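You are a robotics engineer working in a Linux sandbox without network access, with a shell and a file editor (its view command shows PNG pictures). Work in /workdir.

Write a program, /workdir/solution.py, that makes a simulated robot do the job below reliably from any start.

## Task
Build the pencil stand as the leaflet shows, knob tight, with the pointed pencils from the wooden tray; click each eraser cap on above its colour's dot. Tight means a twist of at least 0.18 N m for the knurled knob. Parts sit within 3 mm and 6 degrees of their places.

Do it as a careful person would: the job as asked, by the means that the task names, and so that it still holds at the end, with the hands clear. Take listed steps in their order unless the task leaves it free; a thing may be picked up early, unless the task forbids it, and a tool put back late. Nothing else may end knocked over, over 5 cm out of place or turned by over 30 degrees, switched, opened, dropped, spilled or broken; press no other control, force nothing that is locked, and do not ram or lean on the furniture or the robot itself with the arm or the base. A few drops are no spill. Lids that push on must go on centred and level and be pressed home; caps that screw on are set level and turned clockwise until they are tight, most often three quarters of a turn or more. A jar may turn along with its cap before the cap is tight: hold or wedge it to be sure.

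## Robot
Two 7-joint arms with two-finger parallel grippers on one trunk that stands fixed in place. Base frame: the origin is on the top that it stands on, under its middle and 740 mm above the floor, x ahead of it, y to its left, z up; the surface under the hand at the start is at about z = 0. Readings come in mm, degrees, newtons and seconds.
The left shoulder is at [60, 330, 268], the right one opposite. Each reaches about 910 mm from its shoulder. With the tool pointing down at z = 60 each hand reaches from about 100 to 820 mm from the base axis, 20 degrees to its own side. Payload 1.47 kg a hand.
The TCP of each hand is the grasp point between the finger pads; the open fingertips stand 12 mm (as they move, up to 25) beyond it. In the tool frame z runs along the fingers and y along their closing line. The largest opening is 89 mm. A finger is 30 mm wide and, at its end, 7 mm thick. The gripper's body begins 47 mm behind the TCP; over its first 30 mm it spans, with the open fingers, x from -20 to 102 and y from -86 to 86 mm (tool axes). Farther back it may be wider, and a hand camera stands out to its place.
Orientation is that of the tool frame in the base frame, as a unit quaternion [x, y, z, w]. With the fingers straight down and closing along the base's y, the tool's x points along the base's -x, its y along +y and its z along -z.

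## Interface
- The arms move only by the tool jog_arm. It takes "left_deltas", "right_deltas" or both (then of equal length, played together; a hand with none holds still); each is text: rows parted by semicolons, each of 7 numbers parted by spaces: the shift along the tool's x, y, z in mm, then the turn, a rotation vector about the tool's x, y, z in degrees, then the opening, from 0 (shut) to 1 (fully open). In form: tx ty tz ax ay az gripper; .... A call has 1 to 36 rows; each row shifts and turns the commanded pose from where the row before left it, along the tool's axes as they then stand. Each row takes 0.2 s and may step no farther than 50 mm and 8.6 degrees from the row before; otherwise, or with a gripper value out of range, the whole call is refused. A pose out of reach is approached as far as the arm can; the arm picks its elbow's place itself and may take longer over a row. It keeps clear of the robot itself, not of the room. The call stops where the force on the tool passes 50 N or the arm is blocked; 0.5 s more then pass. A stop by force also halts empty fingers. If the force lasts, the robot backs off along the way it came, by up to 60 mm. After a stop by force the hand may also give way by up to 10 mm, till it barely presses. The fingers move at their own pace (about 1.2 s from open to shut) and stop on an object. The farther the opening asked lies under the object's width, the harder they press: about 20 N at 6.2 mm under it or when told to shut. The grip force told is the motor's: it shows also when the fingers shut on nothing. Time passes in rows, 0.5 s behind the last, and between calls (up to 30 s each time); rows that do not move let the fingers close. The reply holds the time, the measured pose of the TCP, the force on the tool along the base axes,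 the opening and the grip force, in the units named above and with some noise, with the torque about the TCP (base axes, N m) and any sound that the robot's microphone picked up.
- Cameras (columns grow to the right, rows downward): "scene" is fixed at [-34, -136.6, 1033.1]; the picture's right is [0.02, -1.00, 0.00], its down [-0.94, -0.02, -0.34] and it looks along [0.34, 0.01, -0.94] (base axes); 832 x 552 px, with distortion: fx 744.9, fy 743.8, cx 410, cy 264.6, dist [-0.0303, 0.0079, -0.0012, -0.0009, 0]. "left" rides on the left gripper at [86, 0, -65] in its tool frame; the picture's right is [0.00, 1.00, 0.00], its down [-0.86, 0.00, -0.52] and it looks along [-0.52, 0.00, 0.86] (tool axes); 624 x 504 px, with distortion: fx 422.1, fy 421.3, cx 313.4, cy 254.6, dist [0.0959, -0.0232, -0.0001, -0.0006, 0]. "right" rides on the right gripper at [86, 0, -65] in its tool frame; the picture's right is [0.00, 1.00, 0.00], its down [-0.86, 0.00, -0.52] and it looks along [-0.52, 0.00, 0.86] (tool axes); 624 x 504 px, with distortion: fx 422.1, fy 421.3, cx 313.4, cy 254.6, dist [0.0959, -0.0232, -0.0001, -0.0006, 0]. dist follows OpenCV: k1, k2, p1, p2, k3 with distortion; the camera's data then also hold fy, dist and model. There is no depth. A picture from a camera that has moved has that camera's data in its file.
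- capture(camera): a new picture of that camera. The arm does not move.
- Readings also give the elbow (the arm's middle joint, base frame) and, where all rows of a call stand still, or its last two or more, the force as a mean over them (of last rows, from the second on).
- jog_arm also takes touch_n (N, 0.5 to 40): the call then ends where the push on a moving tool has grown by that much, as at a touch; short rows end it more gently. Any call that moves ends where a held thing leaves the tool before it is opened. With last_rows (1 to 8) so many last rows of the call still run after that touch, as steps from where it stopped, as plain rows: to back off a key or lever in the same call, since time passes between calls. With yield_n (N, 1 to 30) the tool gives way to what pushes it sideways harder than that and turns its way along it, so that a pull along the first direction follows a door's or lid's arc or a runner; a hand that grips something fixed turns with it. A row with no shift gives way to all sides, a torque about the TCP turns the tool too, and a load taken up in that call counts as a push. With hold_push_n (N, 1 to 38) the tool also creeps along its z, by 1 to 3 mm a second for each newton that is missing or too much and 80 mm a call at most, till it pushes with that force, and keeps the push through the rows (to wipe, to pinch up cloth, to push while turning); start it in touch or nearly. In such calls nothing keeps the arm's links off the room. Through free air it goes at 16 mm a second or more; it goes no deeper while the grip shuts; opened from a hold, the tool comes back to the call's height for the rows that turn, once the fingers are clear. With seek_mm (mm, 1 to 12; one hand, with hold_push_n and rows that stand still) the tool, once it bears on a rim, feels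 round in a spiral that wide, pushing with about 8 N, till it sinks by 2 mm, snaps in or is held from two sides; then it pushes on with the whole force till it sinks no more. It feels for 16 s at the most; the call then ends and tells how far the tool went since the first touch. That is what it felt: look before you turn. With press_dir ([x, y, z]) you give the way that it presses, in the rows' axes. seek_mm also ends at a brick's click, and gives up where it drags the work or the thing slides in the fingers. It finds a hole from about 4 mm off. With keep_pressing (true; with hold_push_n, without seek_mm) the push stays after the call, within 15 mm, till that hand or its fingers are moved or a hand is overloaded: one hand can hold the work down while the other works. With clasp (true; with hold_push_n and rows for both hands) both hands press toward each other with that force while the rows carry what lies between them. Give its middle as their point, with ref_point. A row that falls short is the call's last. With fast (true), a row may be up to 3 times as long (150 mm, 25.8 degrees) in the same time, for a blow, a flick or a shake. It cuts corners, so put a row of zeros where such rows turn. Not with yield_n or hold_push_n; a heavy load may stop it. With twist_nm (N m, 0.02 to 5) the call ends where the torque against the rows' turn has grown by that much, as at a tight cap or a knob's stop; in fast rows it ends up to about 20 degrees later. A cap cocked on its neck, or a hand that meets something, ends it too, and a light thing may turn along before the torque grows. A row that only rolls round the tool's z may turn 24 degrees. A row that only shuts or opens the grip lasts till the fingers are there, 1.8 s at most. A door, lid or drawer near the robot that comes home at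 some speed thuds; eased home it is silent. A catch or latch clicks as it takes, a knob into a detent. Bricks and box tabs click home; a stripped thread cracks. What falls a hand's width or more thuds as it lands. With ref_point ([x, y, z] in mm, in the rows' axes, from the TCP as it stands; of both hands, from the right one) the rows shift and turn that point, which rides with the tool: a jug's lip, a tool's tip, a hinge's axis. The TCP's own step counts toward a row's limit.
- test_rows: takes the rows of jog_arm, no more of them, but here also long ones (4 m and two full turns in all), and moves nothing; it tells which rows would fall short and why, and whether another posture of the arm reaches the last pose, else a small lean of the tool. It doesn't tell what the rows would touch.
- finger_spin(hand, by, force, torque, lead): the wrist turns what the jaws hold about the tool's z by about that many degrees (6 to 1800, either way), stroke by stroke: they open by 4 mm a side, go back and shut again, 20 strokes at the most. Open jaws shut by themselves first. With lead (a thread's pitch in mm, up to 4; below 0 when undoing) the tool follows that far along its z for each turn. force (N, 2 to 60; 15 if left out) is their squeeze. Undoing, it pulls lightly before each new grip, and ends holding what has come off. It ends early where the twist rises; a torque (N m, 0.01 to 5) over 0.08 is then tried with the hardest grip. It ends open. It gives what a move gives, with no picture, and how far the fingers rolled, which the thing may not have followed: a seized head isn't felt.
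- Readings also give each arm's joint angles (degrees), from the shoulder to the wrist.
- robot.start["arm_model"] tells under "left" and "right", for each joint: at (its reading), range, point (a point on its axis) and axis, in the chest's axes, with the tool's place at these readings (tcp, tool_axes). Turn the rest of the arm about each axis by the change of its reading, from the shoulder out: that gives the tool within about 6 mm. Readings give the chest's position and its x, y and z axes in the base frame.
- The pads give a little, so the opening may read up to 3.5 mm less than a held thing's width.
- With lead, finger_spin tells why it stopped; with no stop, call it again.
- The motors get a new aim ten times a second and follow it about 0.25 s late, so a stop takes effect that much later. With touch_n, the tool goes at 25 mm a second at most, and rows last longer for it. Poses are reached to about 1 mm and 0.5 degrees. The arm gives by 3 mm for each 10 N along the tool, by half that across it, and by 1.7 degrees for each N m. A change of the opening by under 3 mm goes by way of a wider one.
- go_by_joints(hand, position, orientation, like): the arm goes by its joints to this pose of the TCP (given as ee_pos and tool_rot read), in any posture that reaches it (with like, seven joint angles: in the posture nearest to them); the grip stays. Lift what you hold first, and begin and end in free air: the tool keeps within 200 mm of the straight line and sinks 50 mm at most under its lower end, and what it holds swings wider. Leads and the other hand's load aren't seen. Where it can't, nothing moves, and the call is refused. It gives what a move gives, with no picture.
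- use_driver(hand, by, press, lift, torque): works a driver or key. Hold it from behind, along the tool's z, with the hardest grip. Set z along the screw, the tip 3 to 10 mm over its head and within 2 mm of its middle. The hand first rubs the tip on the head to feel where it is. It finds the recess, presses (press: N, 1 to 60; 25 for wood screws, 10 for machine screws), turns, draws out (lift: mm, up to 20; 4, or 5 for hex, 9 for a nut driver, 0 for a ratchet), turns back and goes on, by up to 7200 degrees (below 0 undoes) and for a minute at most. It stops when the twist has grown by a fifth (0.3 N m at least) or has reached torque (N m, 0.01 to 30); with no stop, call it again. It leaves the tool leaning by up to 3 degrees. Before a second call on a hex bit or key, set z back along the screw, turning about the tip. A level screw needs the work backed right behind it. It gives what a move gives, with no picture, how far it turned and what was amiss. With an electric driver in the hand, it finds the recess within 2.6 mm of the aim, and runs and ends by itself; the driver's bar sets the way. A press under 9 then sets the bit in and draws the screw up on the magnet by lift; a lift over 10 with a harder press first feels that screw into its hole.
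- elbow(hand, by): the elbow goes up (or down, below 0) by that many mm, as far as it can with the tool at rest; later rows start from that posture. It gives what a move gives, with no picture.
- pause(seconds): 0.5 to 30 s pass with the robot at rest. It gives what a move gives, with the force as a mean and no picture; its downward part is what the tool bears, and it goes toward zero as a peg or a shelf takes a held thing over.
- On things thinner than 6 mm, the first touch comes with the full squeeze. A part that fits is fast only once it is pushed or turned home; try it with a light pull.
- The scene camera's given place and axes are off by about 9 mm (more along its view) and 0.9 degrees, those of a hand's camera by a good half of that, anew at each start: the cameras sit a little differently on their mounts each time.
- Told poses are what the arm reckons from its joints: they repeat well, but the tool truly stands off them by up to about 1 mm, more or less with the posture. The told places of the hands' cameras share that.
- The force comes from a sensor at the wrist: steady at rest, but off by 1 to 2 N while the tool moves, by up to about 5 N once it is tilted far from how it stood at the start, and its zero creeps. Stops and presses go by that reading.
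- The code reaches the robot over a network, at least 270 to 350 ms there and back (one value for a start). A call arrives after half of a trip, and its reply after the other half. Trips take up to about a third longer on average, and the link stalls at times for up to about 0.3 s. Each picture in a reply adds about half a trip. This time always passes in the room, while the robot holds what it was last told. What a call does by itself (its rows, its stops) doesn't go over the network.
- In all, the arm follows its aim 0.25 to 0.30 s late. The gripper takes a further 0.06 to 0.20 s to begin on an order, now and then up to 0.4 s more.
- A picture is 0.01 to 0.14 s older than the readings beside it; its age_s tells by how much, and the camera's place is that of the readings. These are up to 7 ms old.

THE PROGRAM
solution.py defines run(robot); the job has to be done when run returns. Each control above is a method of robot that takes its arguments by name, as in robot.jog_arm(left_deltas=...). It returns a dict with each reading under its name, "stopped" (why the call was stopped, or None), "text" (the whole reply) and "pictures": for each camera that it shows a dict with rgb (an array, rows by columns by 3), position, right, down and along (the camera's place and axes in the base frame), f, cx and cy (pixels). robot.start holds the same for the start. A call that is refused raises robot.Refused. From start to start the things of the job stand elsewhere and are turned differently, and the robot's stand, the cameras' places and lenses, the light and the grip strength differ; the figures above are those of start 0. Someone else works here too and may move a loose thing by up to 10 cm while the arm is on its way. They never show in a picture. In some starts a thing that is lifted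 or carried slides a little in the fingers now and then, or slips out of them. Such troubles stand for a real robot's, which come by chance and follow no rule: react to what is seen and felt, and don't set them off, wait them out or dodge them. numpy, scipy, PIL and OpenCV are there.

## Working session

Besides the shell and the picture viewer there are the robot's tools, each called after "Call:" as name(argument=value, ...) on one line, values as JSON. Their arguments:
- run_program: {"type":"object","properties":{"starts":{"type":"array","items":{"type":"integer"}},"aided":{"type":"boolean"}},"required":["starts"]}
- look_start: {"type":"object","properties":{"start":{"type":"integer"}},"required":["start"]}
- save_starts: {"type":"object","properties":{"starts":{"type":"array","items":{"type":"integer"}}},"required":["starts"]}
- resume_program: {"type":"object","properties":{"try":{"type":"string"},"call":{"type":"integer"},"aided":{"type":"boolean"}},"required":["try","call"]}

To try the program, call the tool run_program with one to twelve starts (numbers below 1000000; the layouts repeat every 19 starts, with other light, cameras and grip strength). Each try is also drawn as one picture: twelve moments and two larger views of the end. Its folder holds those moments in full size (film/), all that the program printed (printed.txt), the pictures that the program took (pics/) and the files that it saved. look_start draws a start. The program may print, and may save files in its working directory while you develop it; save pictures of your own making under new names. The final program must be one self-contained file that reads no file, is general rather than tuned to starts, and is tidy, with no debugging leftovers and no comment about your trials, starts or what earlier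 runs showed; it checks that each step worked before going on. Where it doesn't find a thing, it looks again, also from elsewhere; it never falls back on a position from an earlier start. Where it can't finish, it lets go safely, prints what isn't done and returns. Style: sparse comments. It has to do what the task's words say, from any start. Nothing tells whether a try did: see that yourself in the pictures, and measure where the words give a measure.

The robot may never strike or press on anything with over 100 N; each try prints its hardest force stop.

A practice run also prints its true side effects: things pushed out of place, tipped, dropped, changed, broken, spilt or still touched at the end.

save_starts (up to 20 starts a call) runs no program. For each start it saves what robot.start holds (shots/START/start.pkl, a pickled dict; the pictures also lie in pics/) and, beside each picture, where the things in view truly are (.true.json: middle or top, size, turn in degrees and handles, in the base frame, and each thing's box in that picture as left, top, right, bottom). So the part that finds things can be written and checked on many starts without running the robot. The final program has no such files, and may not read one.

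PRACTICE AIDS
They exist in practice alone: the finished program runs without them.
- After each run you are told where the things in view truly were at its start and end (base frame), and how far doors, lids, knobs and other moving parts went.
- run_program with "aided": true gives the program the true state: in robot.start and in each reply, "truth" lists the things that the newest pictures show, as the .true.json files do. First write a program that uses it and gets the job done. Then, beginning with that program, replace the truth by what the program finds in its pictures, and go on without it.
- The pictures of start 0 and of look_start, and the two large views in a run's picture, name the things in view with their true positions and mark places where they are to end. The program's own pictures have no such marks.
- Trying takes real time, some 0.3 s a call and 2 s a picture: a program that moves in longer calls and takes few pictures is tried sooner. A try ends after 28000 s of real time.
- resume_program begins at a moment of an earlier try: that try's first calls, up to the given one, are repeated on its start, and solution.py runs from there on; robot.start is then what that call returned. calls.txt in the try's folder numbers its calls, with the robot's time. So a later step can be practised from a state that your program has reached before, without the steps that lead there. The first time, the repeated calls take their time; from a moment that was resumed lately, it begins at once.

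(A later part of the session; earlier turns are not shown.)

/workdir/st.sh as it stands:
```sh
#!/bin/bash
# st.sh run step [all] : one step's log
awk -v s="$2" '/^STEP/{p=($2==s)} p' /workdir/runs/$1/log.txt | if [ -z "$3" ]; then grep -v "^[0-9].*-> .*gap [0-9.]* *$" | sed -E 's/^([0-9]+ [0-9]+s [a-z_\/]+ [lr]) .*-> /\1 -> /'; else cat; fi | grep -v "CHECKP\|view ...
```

```bash
cd /workdir && cat src/g_cell.py
```

```text
# ---------------------------------------------------------------- the work cell

class Cell:
    """Both hands, the room and what the cameras have shown of it."""

    def __init__(self, robot):
        self.robot, self.room = robot, Room()
        self.left, self.right = Hand(robot, "left", self.room), Hand(robot, "right", self.room)
        self.left.other, self.right.other = self.right, self.left
        self.hands = [self.left, self.right]
        self.room.put("mast", (5, 0), 75, 140)
        self.room.put("pole", (-30, 0), 45, 1100)
        self.room.put_box("scene camera", Pose(robot.start["pictures"]["scene"]["position"]), vec(20, 20, 20))
        self.room.put_box("unseen", Pose((400, 0, 0)), vec(600, 2000, 125))
        self.room.put_box("leaflet", Pose((900, 0, 0)), vec(330, 2000, 270))
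        self.room.put_box("right leaflet", Pose((800, -920, 0)), vec(350, 500, 270))
        for hand in self.hands:
            self.room.put(hand.side, hand.chain.shoulder, 62, 330)
            hand.parking = self.parking_for(hand)
        self.spots = grid(np.arange(0, 771, 35), np.arange(-805, 850, 35), 13).T
        self.seen = np.zeros(len(self.spots))
        self.views, self.visited = [], set()
        self.base = self.bearings = self.board = self.tray = self.notch = None
        self.places, self.traces, self.stale, self.refuted, self.taken = {}, {}, {}, [], []

    def parking_for(self, hand):
        """A posture with the arm swung outward as far as the room allows."""
        best = -np.inf, None
        for azimuth, radius in grid((100, 80, 60, 40), (400, 480, 330)).T:
            outward = np.sign(hand.chain.shoulder[1]) * np.linspace(30, azimuth, 20)
            q, _ = hand.chain.solve(Pose(at_height(hand.chain.shoulder, 400) + radius * towards(outward), tool_axes(outward)))
            clear = self.room.distance(np.concatenate(hand.chain.bodies(q, FULL_GAP), 1), [hand.side, "leaflet"]).min()
            best = max(best, (min(clear, 40) + azimuth / 3, q[-1]), key=lambda entry: entry[0])
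        return best[1]

    def use(self, hand):
        """Gets the other hand out of the way, unless it holds a part."""
        if not hand.other.holding:
            self.park(hand.other)
        return hand

    def nearest(self, p):
        return min(self.hands, key=lambda hand: abs(np.linalg.norm((hand.chain.shoulder - p)[:2]) - 250))

    def base_for(self, hand):
        return hand.base or self.base

    def park(self, hand):
        if not hand.parked:
            hand.go(hand.chain.pose(hand.parking)[0], hand.parking)
            hand.parked = True

    def covered(self, tools, spots, margin=0):
        """Which spots each of the tool poses would show, with the line of sight that far from tall things."""
        eyes = tools.p + tools.axes @ CAMERA_PLACE
        local = (spots - eyes[:, None]) @ (tools.axes @ CAMERA_AXES)
        across, down = np.abs(local[..., 0] / local[..., 2]), local[..., 1] / local[..., 2]
        shown = (local[..., 2] > 0) & (np.abs(down) < 0.52) & (across < np.where(down < 0.17, 0.65, 0.3))
        shown &= np.linalg.norm(local, axis=2) < 600
        screens = [(Pose((x, y, 0)), vec(radius + 8, radius + 8, top + 15))
                   for name, (x, y, radius, top) in self.room.cylinders.items() if name in ("left", "right", "mast", "discs")]
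        for pose, half in screens + [self.room.boxes["leaflet"]] * (self.base is not None):
            shown &= ~crosses_box(pose.inverse()(eyes)[:, None], pose.inverse()(spots), np.zeros(3), half + margin)
        return shown

    def survey(self, wanted, times=1, most=8, least=1, until=None):
        """Takes pictures from above till the wanted spots have been seen so many times."""
        azimuth, radius, turn, lean = grid(np.arange(-90, 120, 18), (300, 400, 480), (0, -90, 90, -150, 150), (10, 31, 48))
        options = {}
        for hand in self.hands:
            outward = azimuth * np.sign(hand.chain.shoulder[1])
            tools = Pose(at_height(hand.chain.shoulder, 345) + radius[:, None] * towards(outward), tool_axes(outward + turn, lean))
            q, ease, clear = hand.postures(tools, gap=FULL_GAP)
            options[hand] = tools, q, self.covered(tools, self.spots) & ((ease > 5) & (clear > 22))[:, None]
        for _ in range(most):
            need = wanted * (self.seen < times)
            gains = {hand: (shown @ need.astype(float)) * (1 - np.abs(q - hand.q).max(1) / 900) * (0.6 if hand.parked else 1)
                     for hand, (_, q, shown) in options.items()}
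            for hand, k in self.visited:
                gains[hand][k] = 0
            hand = max(self.hands, key=lambda hand: gains[hand].max())
            k = gains[hand].argmax()
            if gains[hand][k] < least:
                break
            tool, q, shown = (value[k] for value in options[hand])
            self.visited.add((hand, k))
            try:
                self.use(hand).go(tool, q)
            except Blocked:
                continue
            hand.set_fingers(FULL_GAP)
            self.views.append(hand.look())
            self.seen += shown
            if until and until(self.views[-1]):
                return True
        return False

    def viewpoint(self, hand, target, distance, pitch, heading=None, unlike=(), period=360):
        """A reachable, clear pose from which the hand's camera sees the target, near to the wishes."""
        headings, pitches, distances = grid(np.arange(0, 360, 15), pitch + vec(0, -14, 14), distance * vec(1, 1.3))
        tools = viewpoints(target, distances, headings, pitches)
        q, ease, clear = hand.postures(tools, load=hand.load())
        cost = np.abs(q - hand.q).max(1) / 6 if heading is None else np.abs(wrap(headings - heading)) / 2
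        cost += np.abs(pitches - pitch) + 100 * (distances / distance - 1) - np.minimum(ease, 15) - np.minimum(clear, 25)
        for tool in unlike:
            cost += np.maximum(70 - np.abs(wrap(headings - bearing(tool.axes[:, 1]) - 90, period)), 0)
        cost += hand.dislike(tools) * 2
        cost += sum(75 * ~self.covered(tools, target[None], margin)[:, 0] for margin in (0, 4, 14))
        cost[(ease < 0) | (clear < 8)] = np.inf
        k = cost.argmin()
        if not np.isfinite(cost[k]):
            raise Blocked(f"the {hand.side} camera can't be aimed at {np.round(target)}")
        return tools[k], q[k]

    def look_at(self, hand, target, distance, pitch, **wishes):
        for _ in range(3):
            with suppress(Blocked):
                self.use(hand).go(*self.viewpoint(hand, target, distance, pitch, **wishes))
                return hand.look()
        raise Blocked(f"the {hand.side} camera doesn't get to see {np.round(target)}")

    def find_stand(self):
        def shows_base(view):
            self.base, self.bearings = find_base(view) or (None, None)
            return self.base

        middle = (np.abs(self.spots[:, 0] - 300) < 160) & (np.abs(self.spots[:, 1]) < 450)
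        searches = (middle, 1), (middle, 2), (np.ones(len(middle), bool), 3)
        if not any(self.survey(wanted, times, until=shows_base) for wanted, times in searches):
            raise Trouble("the base wasn't found")

    def spots_near(self, p, radius):
        return np.linalg.norm((self.spots - p)[:, :2], axis=1) < radius

    def kit_spots(self, beyond=0):
        """Where to look first for the parts, or in a margin beyond that."""
        aside = self.spots[:, 1] - self.base.p[1]
        behind = (self.spots[:, 0] > self.base.p[0] + 290) & (np.abs(aside + 30) < 170)
        tray = (aside < -230) & (np.abs(self.spots[:, 0] - 300) > 190 + beyond)
        near = self.spots[:, 0] < self.base.p[0] + min(400 + beyond, 460)
        return (aside > -440 - beyond) & (aside < 480 + beyond) & near & ~behind & ~tray

    def put_leaflet(self, name, foot, margin):
        slope = foot * Pose((0, 0, 0), turned(vec(0, -LEAFLET_SLOPE, 0)))
        half = vec(LEAFLET_HEIGHT / 2, LEAFLET_WIDTH / 2, 90)
        self.room.put_box(name, slope * Pose(half * (1, 0, -1)), half + margin)

    def fence(self):
        """Keeps the arms out of the workplaces on both sides of the stand and off the wall behind it."""
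        self.room.put_box("left bench", Pose(self.base.p + vec(130, 960, 0)), vec(300, 400, 130))
        self.room.put_box("right bench", Pose(self.base.p + vec(70, -1090, 0)), vec(360, 400, 190))
        self.put_leaflet("left leaflet", Pose(self.base.p + vec(200, 780, 0)), 30)
        self.put_leaflet("right leaflet", Pose(self.base.p + vec(45, -950, 0)), 30)
        self.room.put_box("wall", Pose((self.base.p[0] + 668, 0, 0)), vec(200, 2000, 2000))

    def furnish(self):
        """Puts the leaflet and the stand into the room."""
        leaflet = find_leaflet(self.views, self.base)
        if leaflet:
            self.put_leaflet("leaflet", leaflet, 4 if self.left.base or self.right.base else 12)
            self.room.put_box("unseen", Pose((400, 0, 0)), vec(600, 2000, 42))
        self.room.put("base", self.base.p, 77, BASE_TOP)
        self.room.put("post", self.base.p, 12, STUD_TOP)

    def calibrate(self, hand):
        """Finds how the hand's camera sits on its mount, from the base's dots seen from all round."""
        outward, views, dots = bearing(self.base.p - hand.chain.shoulder), [], []
        for turn, pitch, distance in ((-140, 31, 235), (-70, 3, 250), (0, 50, 240), (70, 24, 300), (140, 38, 235)):
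            with suppress(Blocked):
                views.append(self.look_at(hand, self.base.p + 15 * UP, distance, pitch, heading=outward + turn))
        for view in views:
            for colour, angle in self.bearings.items():
                place = self.base(DOT_CIRCLE * towards(angle) + BASE_TOP * UP)
                dots += [(view, angle, view.project(p)) for p in view.blobs(view.mask(colour), BASE_TOP, 110, 300)
                         if np.linalg.norm(p - place) < 35]
        self.views += views
        if len(dots) < 12:
            return

        def placed(x):
            hand.mount = x[:7].copy()
            return self.base.nudged(vec(x[7], x[8], -self.base.p[2], 0, 0, x[9]))

        def residuals(x):
            base = placed(x)
            misses = [view.project(base(DOT_CIRCLE * towards(angle) + BASE_TOP * UP)) - pixel for view, angle, pixel in dots]
            return np.r_[np.concatenate(misses), x[:7] / MOUNT_SPREAD]

        rough = placed(least_squares(residuals, np.zeros(10), loss="soft_l1").x)
        base, support = fit(views, DOTS, rough, (10, 10, 0, 0, 0, 3), mount=True)
        note("calibrated", hand.side, hand.mount, base.p, base.yaw, support)
        if support > 0.4:
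            self.base = hand.base = base

    def explore(self):
        self.find_stand()
        self.fence()
        for least in (12, 8):
            self.survey(self.kit_spots(), most=4, least=least)
            self.furnish()
        for hand in sorted(self.hands, key=lambda hand: hand.parked):
            self.calibrate(hand)
        self.furnish()
        self.spot_board(self.views)
        self.find_tray()
        for kind in PARTS:
            with suppress(Trouble):
                self.traces[kind] = self.locate(kind).p

    def spot_board(self, views):
        self.board = find_board(views) or self.board
        if self.board:
            self.room.put_box("board", self.board.raised(5), BOARD_HALF)
            for k in range(6):
                self.room.put(f"peg {k}", self.board(vec(38 * (k - 2.5), 0, 0)), 2.8, 18)

    def spot_tray(self, view):
        """Finds the tray by the row of pencils in it."""
        pencils = [pose for pose, _ in find_pencils(view)] if view.mask("yellow").sum() > 1500 else []
        rows = [[other for other in pencils if other.axes[:, 2] @ pose.axes[:, 2] > 0.99] for pose in pencils]
        row = max(rows, key=len, default=[])
        if len(row) < 3:
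            return False
        middle = np.median([PENCIL.middle(pose) for pose in row], 0)
        middle = Pose.upright(at_height(middle, 0), bearing(np.median([pose.axes[:, 2] for pose in row], 0)))
        near = [view for view in self.views if view.shows(middle(block(60, 60, 0, 35))).all()][-3:] or [view]
        score, pose = search(near, TRAY, [middle * Pose((0, y, 0)) for y in np.arange(-96, 97, 16)], 8)[0]
        note("tray", len(row), len(near), score, pose.p, pose.yaw)
        if score > 0.3:
            self.tray = fit(near, TRAY, pose, (3, 3, 0, 0, 0, 2))[0]
            self.room.put_box("tray", self.tray.raised(TRAY_TOP / 2), TRAY_HALF)
            self.room.put_box("pencils", self.tray.raised(TRAY_TOP), vec(97, 117, 4))
        return score > 0.3

    def find_tray(self):
        beside = self.spots_near(self.base.p + vec(-30, -260, 0), 190)
        if not (any(self.spot_tray(view) for view in self.views[::-1]) or self.survey(beside, np.inf, 5, until=self.spot_tray)
                or self.survey(self.kit_spots(120), 3, 16, until=self.spot_tray)):
            raise Trouble("the tray wasn't found")
        with suppress(Blocked):
            self.views.append(self.look_at(self.nearest(self.tray.p), self.tray.p + TRAY_TOP * UP, 370, 14))
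            self.spot_tray(self.views[-1])

    def levels(self, p, margin=15):
        """The heights on which a small part within the margin of p may rest."""
        levels = [0.0]
        if self.board and (np.abs(self.board.inverse()(p)) < BOARD_HALF + margin)[:2].all():
            levels.append(10.0)
        if np.linalg.norm((p - self.base.p)[:2]) < 75 + margin:
            levels.append(BASE_TOP)
        return levels

    def put(self, kind, pose):
        self.places[kind] = pose
        if kind.radius > 50:
            self.room.put(kind.name, pose.p, kind.radius, pose.p[2] + 14)
            self.room.put(kind.name + " hub", pose.p, 17, pose.p[2] + kind.height)
        elif kind is SIGN or pose.tilt > 20:
            self.room.put_box(kind.name, pose * Pose(UP * kind.height / 2), np.ptp(kind.shape.vertices, axis=0) / 2)
        else:
            self.room.put(kind.name, pose.p, kind.radius, pose.p[2] + kind.height)

    def remove(self, kind):
        self.places.pop(kind, None)
        self.room.drop(kind.name)
        self.room.drop(kind.name + " hub")

    def resting(self, views, kind, p, radius, fallen):
        """The best match on any level near p; one that would float or be sunk in something counts less."""
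        best = 0.0, None
        for z in self.levels(p) if kind.radius < 50 else [0.0]:
            score, pose = match(views, kind, at_height(p, z), radius, fallen)
            if pose and kind.radius < 50 and z != self.levels(kind.middle(pose), 0)[-1]:
                score *= 0.8
            best = (score, pose) if score > best[0] else best
        return best

    def recognise(self, views, kind, p, radius, fallen, doubt=0.0):
        """As resting, but none where the other brass part fits better by more than the doubt."""
        score, pose = self.resting(views, kind, p, radius, fallen)
        rival = {SPACER: KNOB, KNOB: SPACER}.get(kind)
        if rival and score > 0.3:
            lead = max(self.resting(views, rival, p, radius, way)[0] for way in {False, fallen}) - score
            if lead > 0:
                return (score - 0.2, pose) if lead < doubt else (0.0, None)
        return score, pose

    def doubts(self, kind, p):
        """The pictures after which the part was given up at p."""
        return [view for part, place, view in self.refuted if part is kind and np.linalg.norm((p - place)[:2]) < 20]

    def may_lie(self, kind, p):
        """Whether a patch of the part's colour at p may be the part."""
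        if kind in CAPS and np.linalg.norm((p - self.base(DOT_CIRCLE * towards(self.bearings[kind.tone])))[:2]) < 12:
            return False
        free = ["unseen", "base", "discs", "board", "left bench", "right bench", *[f"peg {k}" for k in range(6)]]
        free += [part.name + end for part in PARTS for end in ("", " hub")]
        return (len(self.doubts(kind, p)) < 2 and p[0] > -40 and abs(p[1] - self.base.p[1]) < 620
                and self.room.distance(np.r_[p, 0][None], free) > -4)

    def spot(self, kind, least, newest=None):
        """Looks for the part in the pictures that still hold for it."""
        views, spots = self.views[self.stale.get(kind, 0):], []
        if kind is PENCIL:
            return self.spot_pencil([newest] if newest else views[::-1])
        for p in [p for view in ([newest] if newest else views) for p in patches(view)[kind]]:
            if all(np.linalg.norm(p - known) > 9 for known in spots) and self.may_lie(kind, p):
                spots.append(p)
        best = 0.0, None
        for fallen in (False, True):
            for p in spots if best[0] < 0.65 else ():
                near = best_views([view for view in views if view not in self.doubts(kind, p)], kind, p)
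                score, pose = self.recognise(near, kind, p, 10, fallen, 0.12)
                score *= (0.9 if len(near) < 2 else 1) * (0.7 if p[1] - self.base.p[1] > 470 else 1)
                score *= 1.35 if np.linalg.norm((p - self.traces.get(kind, np.inf))[:2]) < 125 else 1
                best = (score, pose) if score > best[0] else best
        note("spot", kind.name, len(spots), best[0], best[1] and (kind.middle(best[1]), best[1].tilt))
        if best[0] > least:
            self.put(kind, best[1])
        return best[0] > least

    def pointed_pencils(self, view):
        """Those that lie in the tray or on the table."""
        def over_tray(pose):
            return (np.abs(self.tray.inverse()(PENCIL.middle(pose))) < TRAY_HALF)[:2].all()

        return [pose for z in (TRAY_TOP, PENCIL.radius) for pose, pointed in find_pencils(view, z)
                if pointed and over_tray(pose) == (z == TRAY_TOP)]

    def spot_pencil(self, views):
        for view in views:
            for pose in self.pointed_pencils(view) if view.mask("yellow").sum() > 600 else ():
                if all(np.linalg.norm(PENCIL.middle(pose) - p) > 12 or self.views.index(view) >= when for p, when in self.taken):
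                    self.put(PENCIL, pose)
                    return True
        return False

    def lose(self, kind, p):
        """Forgets where the part was, and all pictures of it so far."""
        self.remove(kind)
        self.stale[kind] = len(self.views)
        self.refuted.append((kind, p, self.views[-1]))
        self.seen[:] = 0
        self.visited.clear()

    def locate(self, kind):
        """The part's pose; if that isn't known it is looked for, first near its last place."""
        if kind not in self.places:
            self.spot(kind, 0.45)
        likely = [p for p in (self.tray.p if kind is PENCIL else None, self.traces.get(kind)) if p is not None]
        searches = [(self.spots_near(p, 170), np.inf, 3, 0.55) for p in likely]
        searches += [(self.kit_spots(), 1, 8, 0.55), (self.kit_spots(120), 2, 12, 0.45), (self.kit_spots(250), 4, 16, 0.42)]
        for wanted, times, most, least in searches:
            if kind not in self.places:
                self.survey(wanted, times, most, until=lambda view: self.spot(kind, least, view)) or self.spot(kind, least - 0.1)
        if kind not in self.places:
            raise Trouble(f"the {kind.name} wasn't found within reach")
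        return self.places[kind]
```

```bash
cd /workdir && cat src/j_job.py; ./st.sh 054_start19022 15 all | head -60; cat tmp/sheet.py tmp/load.py
```

```text
# ---------------------------------------------------------------- the job

PECKS = np.vstack([np.zeros(3), ring(1.3, 0, count=6)[[0, 3, 1, 4, 2, 5]], ring(2.4, 0, count=9, first=20)])
GUIDE_TOP, PENCIL_FOOT, CAP_DEPTH = 80.0, 17.5, 11.6
TIGHT = 0.27


class Builder(Picker):
    """The leaflet's steps."""

    def __init__(self, robot):
        super().__init__(robot)
        self.guide = None

    def mount(self, kind, seat, insert):
        """Takes the part to its seat and inserts it, till a picture shows it there."""
        for failures in range(6):
            plan = None
            try:
                plan = self.take(kind, seat)
                hand = plan.hand
                with suppress(Blocked):
                    for _ in range(1 if kind is PENCIL else 2):
                        hand.go((plan.goal * hand.held.inverse()).raised(seat.rise))
                        view, hand.snapped = hand.look(), False
                        if not self.steady(view) or insert(plan, view):
                            break
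                        hand.slide((plan.goal * hand.held.inverse()).raised(seat.rise))
                if hand.holding:
                    if failures:
                        hand.setbacks.append(plan.goal * hand.held.inverse())
                    self.put_down(hand)
                    continue
            except Dropped:
                hand = next(hand for hand in self.hands if hand.holding)
                hand.holding = None
                note("DROPPED", hand.now.p, hand.part().p)
                hand.set_fingers(hand.grip_gap + 8)
                hand.slide(hand.aim.raised(30))
            last = kind.middle(hand.part())
            if plan and np.linalg.norm((last - plan.goal.p)[:2]) < 30 and self.confirm(hand, kind, plan.goal):
                return
            self.lose(kind, last)
            self.traces[kind] = last
        raise Trouble(f"the {kind.name} doesn't go on")

    def lower(self, hand, goal, entry, home, force):
        """Lowers the held part till it snaps in or touches less than home above its goal; off a rim it tries beside."""
        tool = goal * hand.held.inverse()
        hand.slide(tool.raised(entry + 4))
        tool.p += at_height(goal.p - hand.part().p, 0)
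        height = entry + 1
        for attempt, offset in enumerate(PECKS):
            aside = Pose(tool.p + offset, tool.axes)
            hand.slide(aside.raised(height + 3))
            untouched = hand.slide(aside.raised(-5), step=3 if height > 20 else 2, touch_n=force)
            height = hand.part().p[2] - goal.p[2]
            if home < height < entry - 20:
                hand.press(8, 6.0)
                height = hand.part().p[2] - goal.p[2]
            note("lowered", offset, hand.part().p - goal.p, untouched, hand.snapped)
            if hand.snapped or height < home + min(0.4 * attempt, 1.2):
                return hand.snapped or not untouched
            hand.slide(hand.aim.raised(3))
        return False

    def feed(self, hand, goal):
        """Feeds the held pencil through the guide disc and tells whether it ends at the depth of its socket.

        It may hang askew, so the hole is also felt for on both sides; circling with the point in the hole centres it.
        """
        def sink(aside):
            untouched = hand.slide(Pose(tool.p + aside - 8 * UP, tool.axes), step=3, touch_n=2.5)
            note("sunk", aside, hand.part().p - goal.p, untouched)
            return np.nan if untouched else hand.part().p[2] - goal.p[2]

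        tool, entry = goal * hand.held.inverse(), GUIDE_TOP - PENCIL_FOOT
        hand.slide(tool.raised(entry + 8))
        tool.p += at_height(goal.p - hand.part().p, 0)
        across = tool.axes[:, 1]
        for sway in np.outer((0, 6, -6, 12, -12), np.cross(UP, across)):
            hand.slide(Pose(tool.p + sway, tool.axes).raised(entry + 8))
            height = sink(sway)
            if not height > entry - 4:
                break
            hand.slide(hand.aim.raised(8))
        for aside in np.outer((0, 0, 1.6, -1.6, 0, 0.8, -0.8), across):
            if not 9 < height < entry - 12:
                break
            hand.slide(Pose(tool.p + aside, tool.axes).raised(height + 1.8))
            hand.circle(5)
            height = sink(aside)
        return -2.8 < height <= 9

    def find_top(self, view, foot):
        """The middle of the eraser's top, if the picture shows that of a pencil standing at foot."""
        for score, pose in search([view], ERASER, [Pose(foot + UP * (PENCIL.height - 6))], 8):
            pose, support = fit([view], ERASER, pose, (1.5, 1.5, 0, 0, 0, 0), reaches=(3, 2))
            hue, saturation, _ = (np.median(view.at(layer, ERASER.cover(view, pose, 0.7))) for layer in view.hsv())
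            note("top", score, support, pose.p - foot, hue, saturation); truth("", PENCIL, Pose((pose.p + foot) / 2 - 92 * UP))
            if score > 0.3 and support > 0.55 and 10 < hue < 25 and 0.25 < saturation < 0.85:
                return pose.raised(6).p
        return None

    def shows_seated(self, view, kind, goal):
        if kind is PENCIL:
            return self.find_top(view, goal.p) is not None
        play, sway = (2.5, 5) if kind in CAPS else (0.7, 0)
        for _, near in search([view], kind.shape, [goal], sway):
            pose, support = fit([view], kind.shape, near, (play, play, 2, 0, 0, 3 if kind.period else 0), reaches=(6, 3, 2))
            colour = colouring([view], kind, pose)
            note("check", kind.name, pose.p - goal.p, wrap(pose.yaw - goal.yaw), "support", support, "colour", colour); truth("placed", kind, goal)
            return support > 0.35 and colour > 0.25 and abs(pose.p[2] - goal.p[2]) < 3
        return False

    def confirm(self, hand, kind, goal):
        """Whether the part is seen in its place, from where the hand is or else from two other sides."""
        views = [hand.look()]
        while not self.shows_seated(views[-1], kind, goal):
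            if len(views) == 3:
                return False
            views.append(self.look_at(hand, goal(UP * kind.height), 190, 45, unlike=[view.tool for view in views]))
        return True

    def stack(self, kind, z):
        def insert(plan, _):
            if not self.lower(plan.hand, plan.goal, STUD_TOP - z, 7, 5):
                return False
            self.release(plan.hand, STUD_TOP + 15 - z)
            return True

        self.mount(kind, Seat(self, z * UP, np.arange(0, 360, kind.period or 15), STUD_TOP - z, ["post"]), insert)
        if kind.radius > 50:
            self.room.put("discs", self.base.p, 57, z + 14)
        self.room.put("post", self.base.p, 16, STUD_TOP)

    def screw_knob(self):
        def insert(plan, _):
            hand = plan.hand
            if not self.lower(hand, plan.goal, 10, 9.2, 5):
                return False
            hand.holding = None
            for _ in range(5):
                hand.read(self.robot.finger_spin(hand=hand.side, by=1440, force=15, torque=TIGHT, lead=1.25))
                hand.aim, hand.opening = hand.now, hand.gap
                tight = "twist" in hand.stopped
                if tight:
                    break
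                # The fingers must stay above the collar, or they drag the guide disc round with it.
                hand.slide(Pose(at_height(hand.aim.p, plan.goal.p[2] + 7.5 + fingertip(KNOB.width)), hand.aim.axes))
            hand.slide(hand.aim.raised(45))
            if not tight:
                raise Trouble("the knob doesn't get tight")
            return True

        self.mount(KNOB, Seat(self, 114 * UP, np.arange(0, 360, 15), 10, ["post"], square=True), insert)
        self.room.put("post", self.base.p, 16, 130)
        self.room.put("pin", self.base.p, 4, 139)

    def measure_guide(self):
        """The stand may have turned along with the knob, so what follows goes by the guide disc's holes."""
        hand, views = self.right, []
        for _ in range(2):
            views.append(self.look_at(hand, self.base.p + GUIDE_TOP * UP, 250, 25, unlike=[view.tool for view in views]))
        turns = [self.base_for(hand) * Pose.upright(68 * UP, yaw) for yaw in range(-28, 30, 2)]
        for _, near in search(views, GUIDE.shape, turns, 8)[:1]:
            pose, support = fit(views, GUIDE.shape, near, (1.5, 1.5, 0.7, 0, 0, 3), reaches=(6, 3, 2))
            self.guide = self.base_for(hand).inverse() * pose
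            note("guide", self.guide.p, self.guide.yaw, support); truth("", GUIDE, pose)
            if support > 0.3:
                return
        raise Trouble("the guide disc's holes aren't seen")

    def socket(self, colour):
        """Where the point of the pencil at that colour's dot belongs, in the frame of the stand's base."""
        return at_height(self.guide(HOLE_CIRCLE * towards(self.bearings[colour])), PENCIL_FOOT)

    def push_sign(self):
        def insert(plan, _):
            if not self.lower(plan.hand, plan.goal, 9, 4, 6):
                return False
            plan.hand.press(8)
            self.release(plan.hand, 50)
            return True

        self.mount(SIGN, Seat(self, at_height(self.guide.p, 130), self.guide.yaw + vec(0, 180), 9, ["post", "pin"]), insert)
        self.room.put_box("pin", self.base * self.guide.raised(17), vec(19, 3, 85))

    def stand_pencil(self):
        def insert(plan, _):
            if not self.feed(plan.hand, plan.goal):
                return False
            self.release(plan.hand, 35)
            return True

        empty = [colour for colour in COLOURS if f"{colour} pencil" not in self.room.cylinders]
        colour = max(empty, key=lambda colour: np.linalg.norm(self.base(self.socket(colour)) - self.right.chain.shoulder))
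        self.mount(PENCIL, Seat(self, self.socket(colour), np.arange(0, 360, 15), GUIDE_TOP - PENCIL_FOOT), insert)
        self.room.put(f"{colour} pencil", self.base(self.socket(colour)), 8, PENCIL_FOOT + PENCIL.height + 2)

    def check_pencil(self, colour):
        """Stands a pencil at the dot again if none is seen there and a loose one is found."""
        hand = min(self.hands, key=lambda hand: hand.parked)
        foot = self.base_for(hand)(self.socket(colour))
        try:
            if self.confirm(hand, PENCIL, Pose(foot)):
                return
            self.lose(PENCIL, foot)
            self.traces[PENCIL] = foot
            self.locate(PENCIL)
        except Trouble:
            return
        self.room.drop(f"{colour} pencil")
        self.stand_pencil()

    def click_cap(self, kind):
        def insert(plan, view):
            hand = plan.hand
            foot, hover, posture = self.base_for(hand)(self.socket(kind.tone)), hand.aim, hand.q
            top, tools = foot + PENCIL.height * UP, [view.tool]
            # A nearly level look doesn't tell how far off the eraser is.
            seen = self.find_top(view, foot) if unit(view.camera()[0] - top)[2] > 0.4 else None
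            while seen is None and len(tools) < 3:
                view = self.look_at(hand, top, 150, 35, unlike=tools[1:])
                seen, tools = self.find_top(view, foot), [*tools, view.tool]
            if len(tools) > 1:
                hand.go(hover, posture)
                if not self.steady(hand.look()):
                    return False
            plan.goal = Pose((top if seen is None else seen) - CAP_DEPTH * UP, plan.goal.axes)
            if not self.lower(hand, plan.goal, CAP_DEPTH, 4, 6):
                return False
            if not hand.snapped:
                hand.press(11)
            if not hand.snapped and hand.part().p[2] < plan.goal.p[2] - 4:
                return False
            self.release(hand, 45)
            return True

        self.check_pencil(kind.tone)
        place, spins = self.socket(kind.tone) + UP * (PENCIL.height - CAP_DEPTH), np.arange(0, 360, 15)
        self.mount(kind, Seat(self, place, spins, CAP_DEPTH, [f"{kind.tone} pencil"], 12.0 * (spins % 180 != 0)), insert)
        self.room.put(f"{kind.tone} pencil", self.base(place), 11, place[2] + kind.height + 2)

    def steps(self):
        """Each step's name, with the function and the arguments that do it."""
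        stacked = (SOCKET, BASE_TOP), (SPACER, 42.0), (GUIDE, 68.0), (COLLAR, 94.0)
        return [("finding the kit", self.explore),
                *[(kind.name, self.stack, kind, z) for kind, z in stacked],
                ("knob", self.screw_knob), ("finding the holes", self.measure_guide), ("sign", self.push_sign),
                *[(f"pencil {number}", self.stand_pencil) for number in range(1, 7)],
                *[(kind.name, self.click_cap, kind) for kind in CAPS]]

    def attempt(self, step, *arguments):
        try:
            step(*arguments)
        except (Trouble, self.robot.Refused) as trouble:
            print(f"Trouble: {trouble}.")
            self.refuted.clear()
            self.withdraw()
            return False
        return True

    def build(self):
        """Gives the names of the steps that fail twice or can't follow; the caps don't depend on each other."""
        undone, stuck = [], False
        for name, step, *arguments in self.steps():
            if stuck or not any(self.attempt(step, *arguments) for _ in range(2)):
                undone.append(name)
                stuck = stuck or step != self.click_cap
        return undone

    def withdraw(self):
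        """Sets down what is still held and takes the hands away."""
        for hand in self.hands:
            with suppress(Trouble):
                if hand.holding:
                    self.put_down(hand)
            with suppress(Trouble):
                if hand.holding:
                    hand.slide(hand.aim.raised(-hand.now.p[2]), step=4, touch_n=3)
                    self.release(hand, HOVER)
            hand.holding = None
        for hand in self.hands:
            with suppress(Trouble):
                self.park(hand)


def run(robot):
    job = Builder(robot)
    undone = job.build()
    job.withdraw()
    print(f"Not done: {', '.join(undone)}." if undone else "The pencil stand is built.")
STEP 15 orange cap real 1532 cpu 88
 # top 0.79 0.84 [2.65 0.56 184. ] 19.49 0.4
477 1050s inspect/set_fingers l {2x[0 0 0 0 0 0 1]} -> [271.5, 112.6, 268.1] F [-0.6, 0.0, -0.6] Tz 0.0 gap 88.8 
478 1052s go/swing l [283.3, 110.1, 288.5] [42, -33, 2, 137, 1, 76, 44] -> [282.9, 110.3, 288.7] F [-0.6, 0.6, -0.5] Tz 0.0 gap 88.8 
479 1054s go/swing l [473.5, 342.6, 98.7] [-5, 6, 0, 131, 9, 51, 34] -> [473.6, 343.1, 99.0] F [-0.5, 0.8, -0.2] Tz 0.03 gap 88.8 
 # sight orange cap 1 0.82 (([456.61, 322.95, 0. ]), 0.0)
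 # refined orange cap [456.5 323.04 13.25] 46.48 0.0 0.98
 # plan ('left', 'Seat', 7.1)
482 1058s hover/set_fingers l {2x[0 0 0 0 0 0 0.31]} -> [473.6, 342.6, 99.1] F [-0.3, 0.6, -0.7] Tz 0.02 gap 27.6 
483 1060s go/swing l [474.0, 342.9, 115.0] [-1, 5, -4, 130, 9, 54, 34] -> [474.1, 343.2, 115.2] F [0.0, 0.5, -1.0] Tz 0.01 gap 27.6 
484 1062s go/swing l [456.5, 323.0, 85.4] [1, 0, 0, 143, 0, 37, -28] -> [456.0, 323.0, 84.8] F [-0.2, 0.5, -0.8] Tz 0.01 gap 27.6 
 # sight orange cap 2 0.81 (([456.66, 323.2 , 0. ]), 0.0)
 # refined orange cap [456.79 323.34 13.55] 48.18 0.0 0.98
487 1065s grip/slide l {2x[0.05 -0.2 13.85 0 0 -0.85 0.31]} -> [457.0, 323.5, 57.7] F [-0.2, 0.2, -0.3] Tz 0.01 gap 27.6 
488 1068s grip/slide l {11x[-0 0 2.73 0 0 0 0.31], touch_n: 5} -> [457.3, 322.9, 35.8] F [0.0, 0.4, 0.5] Tz 0.0 gap 27.6 stopped in row 11 (left hand): TOUCH
489 1069s grip/slide l {2x[-0.29 -0.14 -24.95 -0.07 -0.04 -0.13 0.31]} -> [455.7, 324.0, 85.7] F [0.0, 0.3, -1.2] Tz 0.01 gap 27.6 
490 1072s inspect/set_fingers l {2x[0 0 0 0 0 0 1]} -> [456.1, 323.9, 85.6] F [-0.2, 0.0, -0.9] Tz 0.0 gap 88.8 
491 1073s go/swing l [473.4, 306.7, 99.3] [6, 7, 0, 131, -9, 51, -33] -> [473.0, 306.9, 98.8] F [-0.7, 0.6, -0.7] Tz -0.01 gap 88.8 
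 # sight orange cap 1 0.78 (([456.46, 323.01, 0. ]), 0.0)
 # refined orange cap [456.94 322.95 13.5 ] 52.28 0.0 0.96
 # plan ('left', 'Seat', 21.0)
494 1078s hover/set_fingers l {2x[0 0 0 0 0 0 0.31]} -> [473.1, 306.9, 98.7] F [-0.2, 0.7, -0.9] Tz 0.01 gap 27.1 
495 1079s go/swing l [473.0, 306.7, 114.7] [4, 5, 3, 130, -8, 54, -33] -> [473.5, 306.7, 115.2] F [-0.7, 0.1, -0.8] Tz -0.02 gap 27.1 
496 1081s go/swing l [468.3, 310.3, 103.9] [3, 3, 2, 134, -6, 48, 26] -> [468.6, 310.0, 103.9] F [0.3, 0.0, -0.3] Tz 0.01 gap 27.1 
497 1084s go/swing l [462.9, 315.8, 94.2] [2, 2, 1, 139, -3, 42, 84] -> [463.0, 315.8, 93.9] F [-0.5, 0.3, -0.7] Tz 0.0 gap 27.1 
498 1086s go/swing l [456.9, 323.0, 85.6] [1, 0, 0, 143, 0, 37, 143] -> [456.4, 322.9, 86.0] F [-0.1, 0.2, -0.4] Tz 0.01 gap 27.1 
 # sight orange cap 2 0.82 (([456.36, 323.2 , 0. ]), 0.0)
 # refined orange cap [456.61 323.11 13.11] 50.3 0.0 0.96
501 1089s grip/slide l {2x[0.18 -0.04 14.2 0 0 0.99 0.31]} -> [456.7, 323.0, 57.1] F [-0.6, 0.3, -0.6] Tz -0.01 gap 27.1 
502 1092s grip/slide l {11x[0 0 2.73 0 0 0 0.31], touch_n: 5} -> [456.9, 323.3, 35.6] F [0.5, 0.1, 0.0] Tz 0.01 gap 27.1 stopped in row 10 (left hand): TOUCH
503 1093s grip/slide l {2x[0.1 -0.19 -24.83 -0.02 -0.05 0.09 0.31]} -> [455.4, 323.1, 85.1] F [-0.6, 0.0, -0.2] Tz 0.0 gap 27.1 
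504 1096s inspect/set_fingers l {2x[0 0 0 0 0 0 1]} -> [455.6, 323.0, 84.8] F [-0.1, 0.0, -0.5] Tz 0.01 gap 88.8 
505 1098s go/swing l [425.8, 353.9, 90.6] [-8, -10, 0, 158, 50, 26, 82] -> [425.3, 353.6, 90.6] F [0.0, 0.3, -0.8] Tz -0.01 gap 88.8 
 # sight orange cap 1 0.82 (([457.02, 322.62, 0. ]), 0.0)
 # refined orange cap [456.27 323.39 13.47] 48.4 0.0 0.87
 # plan ('left', 'Seat', 35.5)
508 1104s hover/set_fingers l {2x[0 0 0 0 0 0 0.31]} -> [425.7, 353.4, 90.7] F [0.1, 0.3, -0.9] Tz -0.01 gap 28.1 
509 1105s go/swing l [434.5, 332.9, 111.4] [-6, -9, 0, 150, 25, 38, 56] -> [434.9, 333.1, 111.1] F [-0.1, 0.3, -0.5] Tz 0.01 gap 28.1 
510 1107s go/swing l [456.3, 323.4, 85.6] [1, 0, 0, 143, 0, 37, 19] -> [456.5, 323.1, 85.6] F [-0.2, 0.9, -0.6] Tz 0.0 gap 28.1 
 # sight orange cap 2 0.77 (([456.5 , 323.62, 0. ]), 0.0)
 # refined orange cap [456.39 323.32 13.35] 49.11 0.0 0.87
513 1110s grip/slide l {2x[0.05 0.05 14.06 0 0 -0.35 0.31]} -> [456.1, 323.2, 57.4] F [-0.7, 0.3, -0.6] Tz 0.01 gap 28.1 
514 1113s grip/slide l {10x[-0 -0 3 0 0 0 0.31], touch_n: 5} -> [456.6, 322.7, 35.7] F [-0.3, 0.5, -0.1] Tz 0.0 gap 28.1 stopped in row 9 (left hand): TOUCH
515 1114s grip/slide l {2x[-0 -0.28 -24.9 0.06 0.01 -0.11 0.31]} -> [455.8, 323.7, 85.4] F [0.2, 0.6, -0.5] Tz 0.01 gap 28.1 
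516 1117s go/swing l [342.5, 661.5, 235.7] [-51, -7, 2, 123, 0, 64, 10] -> [341.6, 661.9, 236.6] F [0.7, -0.8, -1.0] Tz -0.01 gap 28.1 
517 1120s go/swing l [-9.4, 724.0, 400.0] [-100, -14, 0, 103, 0, 91, 0] -> [-8.5, 724.6, 399.6] F [0.1, 0.1, -0.5] Tz 0.01 gap 28.1 
518 1123s inspect/set_fingers r {2x[0 0 0 0 0 0 1]} -> [-9.6, -724.4, 400.3] F [0.9, 0.4, 0.6] Tz -0.01 gap 88.8 
519 1125s go/swing r [314.8, -703.4, 422.6] [-55, -2, -2, 87, 3, 95, -20] -> [315.9, -702.3, 422.5] F [0.8, 0.4, 0.3] Tz -0.01 gap 88.8 
520 1127s go/swing r [550.6, -430.9, 433.5] [-14, 9, -1, 72, 6, 99, -41] -> [551.4, -429.4, 433.3] F [1.1, 0.6, 0.5] Tz 0.01 gap 88.8 
521 1130s go/swing r [585.9, -23.9, 299.9] [32, 31, 0, 62, -4, 89, -113] -> [585.6, -25.0, 299.4] F [0.6, 0.6, 0.8] Tz -0.03 gap 88.8 
522 1132s go/swing r [436.0, 311.6, 99.1] [61, 60, 0, 49, -6, 62, -146] -> [436.1, 310.4, 99.5] F [1.2, 0.5, 0.4] Tz -0.01 gap 88.8 
 # sight orange cap 1 0.82 (([455.95, 323.78, 0. ]), 0.0)
 # refined orange cap [455.93 324.14 12.94] 47.71 0.0 0.96
 # plan ('right', 'Seat', 33.3)
525 1138s hover/set_fingers r {2x[0 0 0 0 0 0 0.31]} -> [436.3, 311.8, 99.2] F [1.1, 0.6, 0.9] Tz -0.02 gap 28.1 
526 1139s go/swing r [436.4, 311.7, 115.8] [60, 59, 2, 48, -8, 64, -146] -> [436.0, 311.6, 115.7] F [1.1, 0.6, 0.8] Tz -0.02 gap 28.1 
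527 1141s go/swing r [443.8, 313.8, 98.6] [57, 61, 1, 48, 5, 61, -104] -> [444.2, 313.5, 98.9] F [0.8, 0.1, 0.7] Tz 0.01 gap 28.1 
528 1143s go/swing r [458.3, 316.8, 88.7] [54, 63, 0, 47, 19, 59, -62] -> [458.5, 316.9, 89.3] F [1.3, 0.5, 0.5] Tz 0.06 gap 28.1 
 # sight orange cap 2 0.86 (([456.18, 324.39, 0. ]), 0.0)
 # refined orange cap [456.01 324.15 12.89] 48.53 0.0 0.92
import sys,glob,pickle,cv2,numpy as np
d='/workdir/runs/'+sys.argv[1]; ims=[]
for n in sys.argv[2:]:
    f=glob.glob(d+'/v_%03d*'%int(n))[0]; v=pickle.load(open(f,'rb')); im=v['pic']['rgb'][...,::-1].copy()
    cv2.putText(im,f.split('/')[-1],(5,20),0,0.6,(0,255,255),2); ims.append(im)
while len(ims)%3: ims.append(0*ims[0])
cv2.imwrite('/workdir/tmp/a.png',np.vstack([np.hstack(ims[i:i+3]) for i in range(0,len(ims),3)]))
import sys,glob
exec(open('/workdir/solution.py').read().replace("LOG=open('log.txt','w')","LOG=sys.stdout"))
def log(*a): print(*a)
def get(run,cp):
    global job,d
    d='/workdir/runs/'+run
    job=restore(Logged.__new__(Logged),f'{d}/cp_{cp}.pkl'); return job
def load(n):
    v=pickle.load(open(glob.glob(d+'/v_%03d*'%n)[0],'rb')); h=getattr(job,v['side']); h.now=Pose(v['tcp'],v['tool']); h.gap=v['gap']; h.q=v['q']; return View(v['pic'],h)
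```

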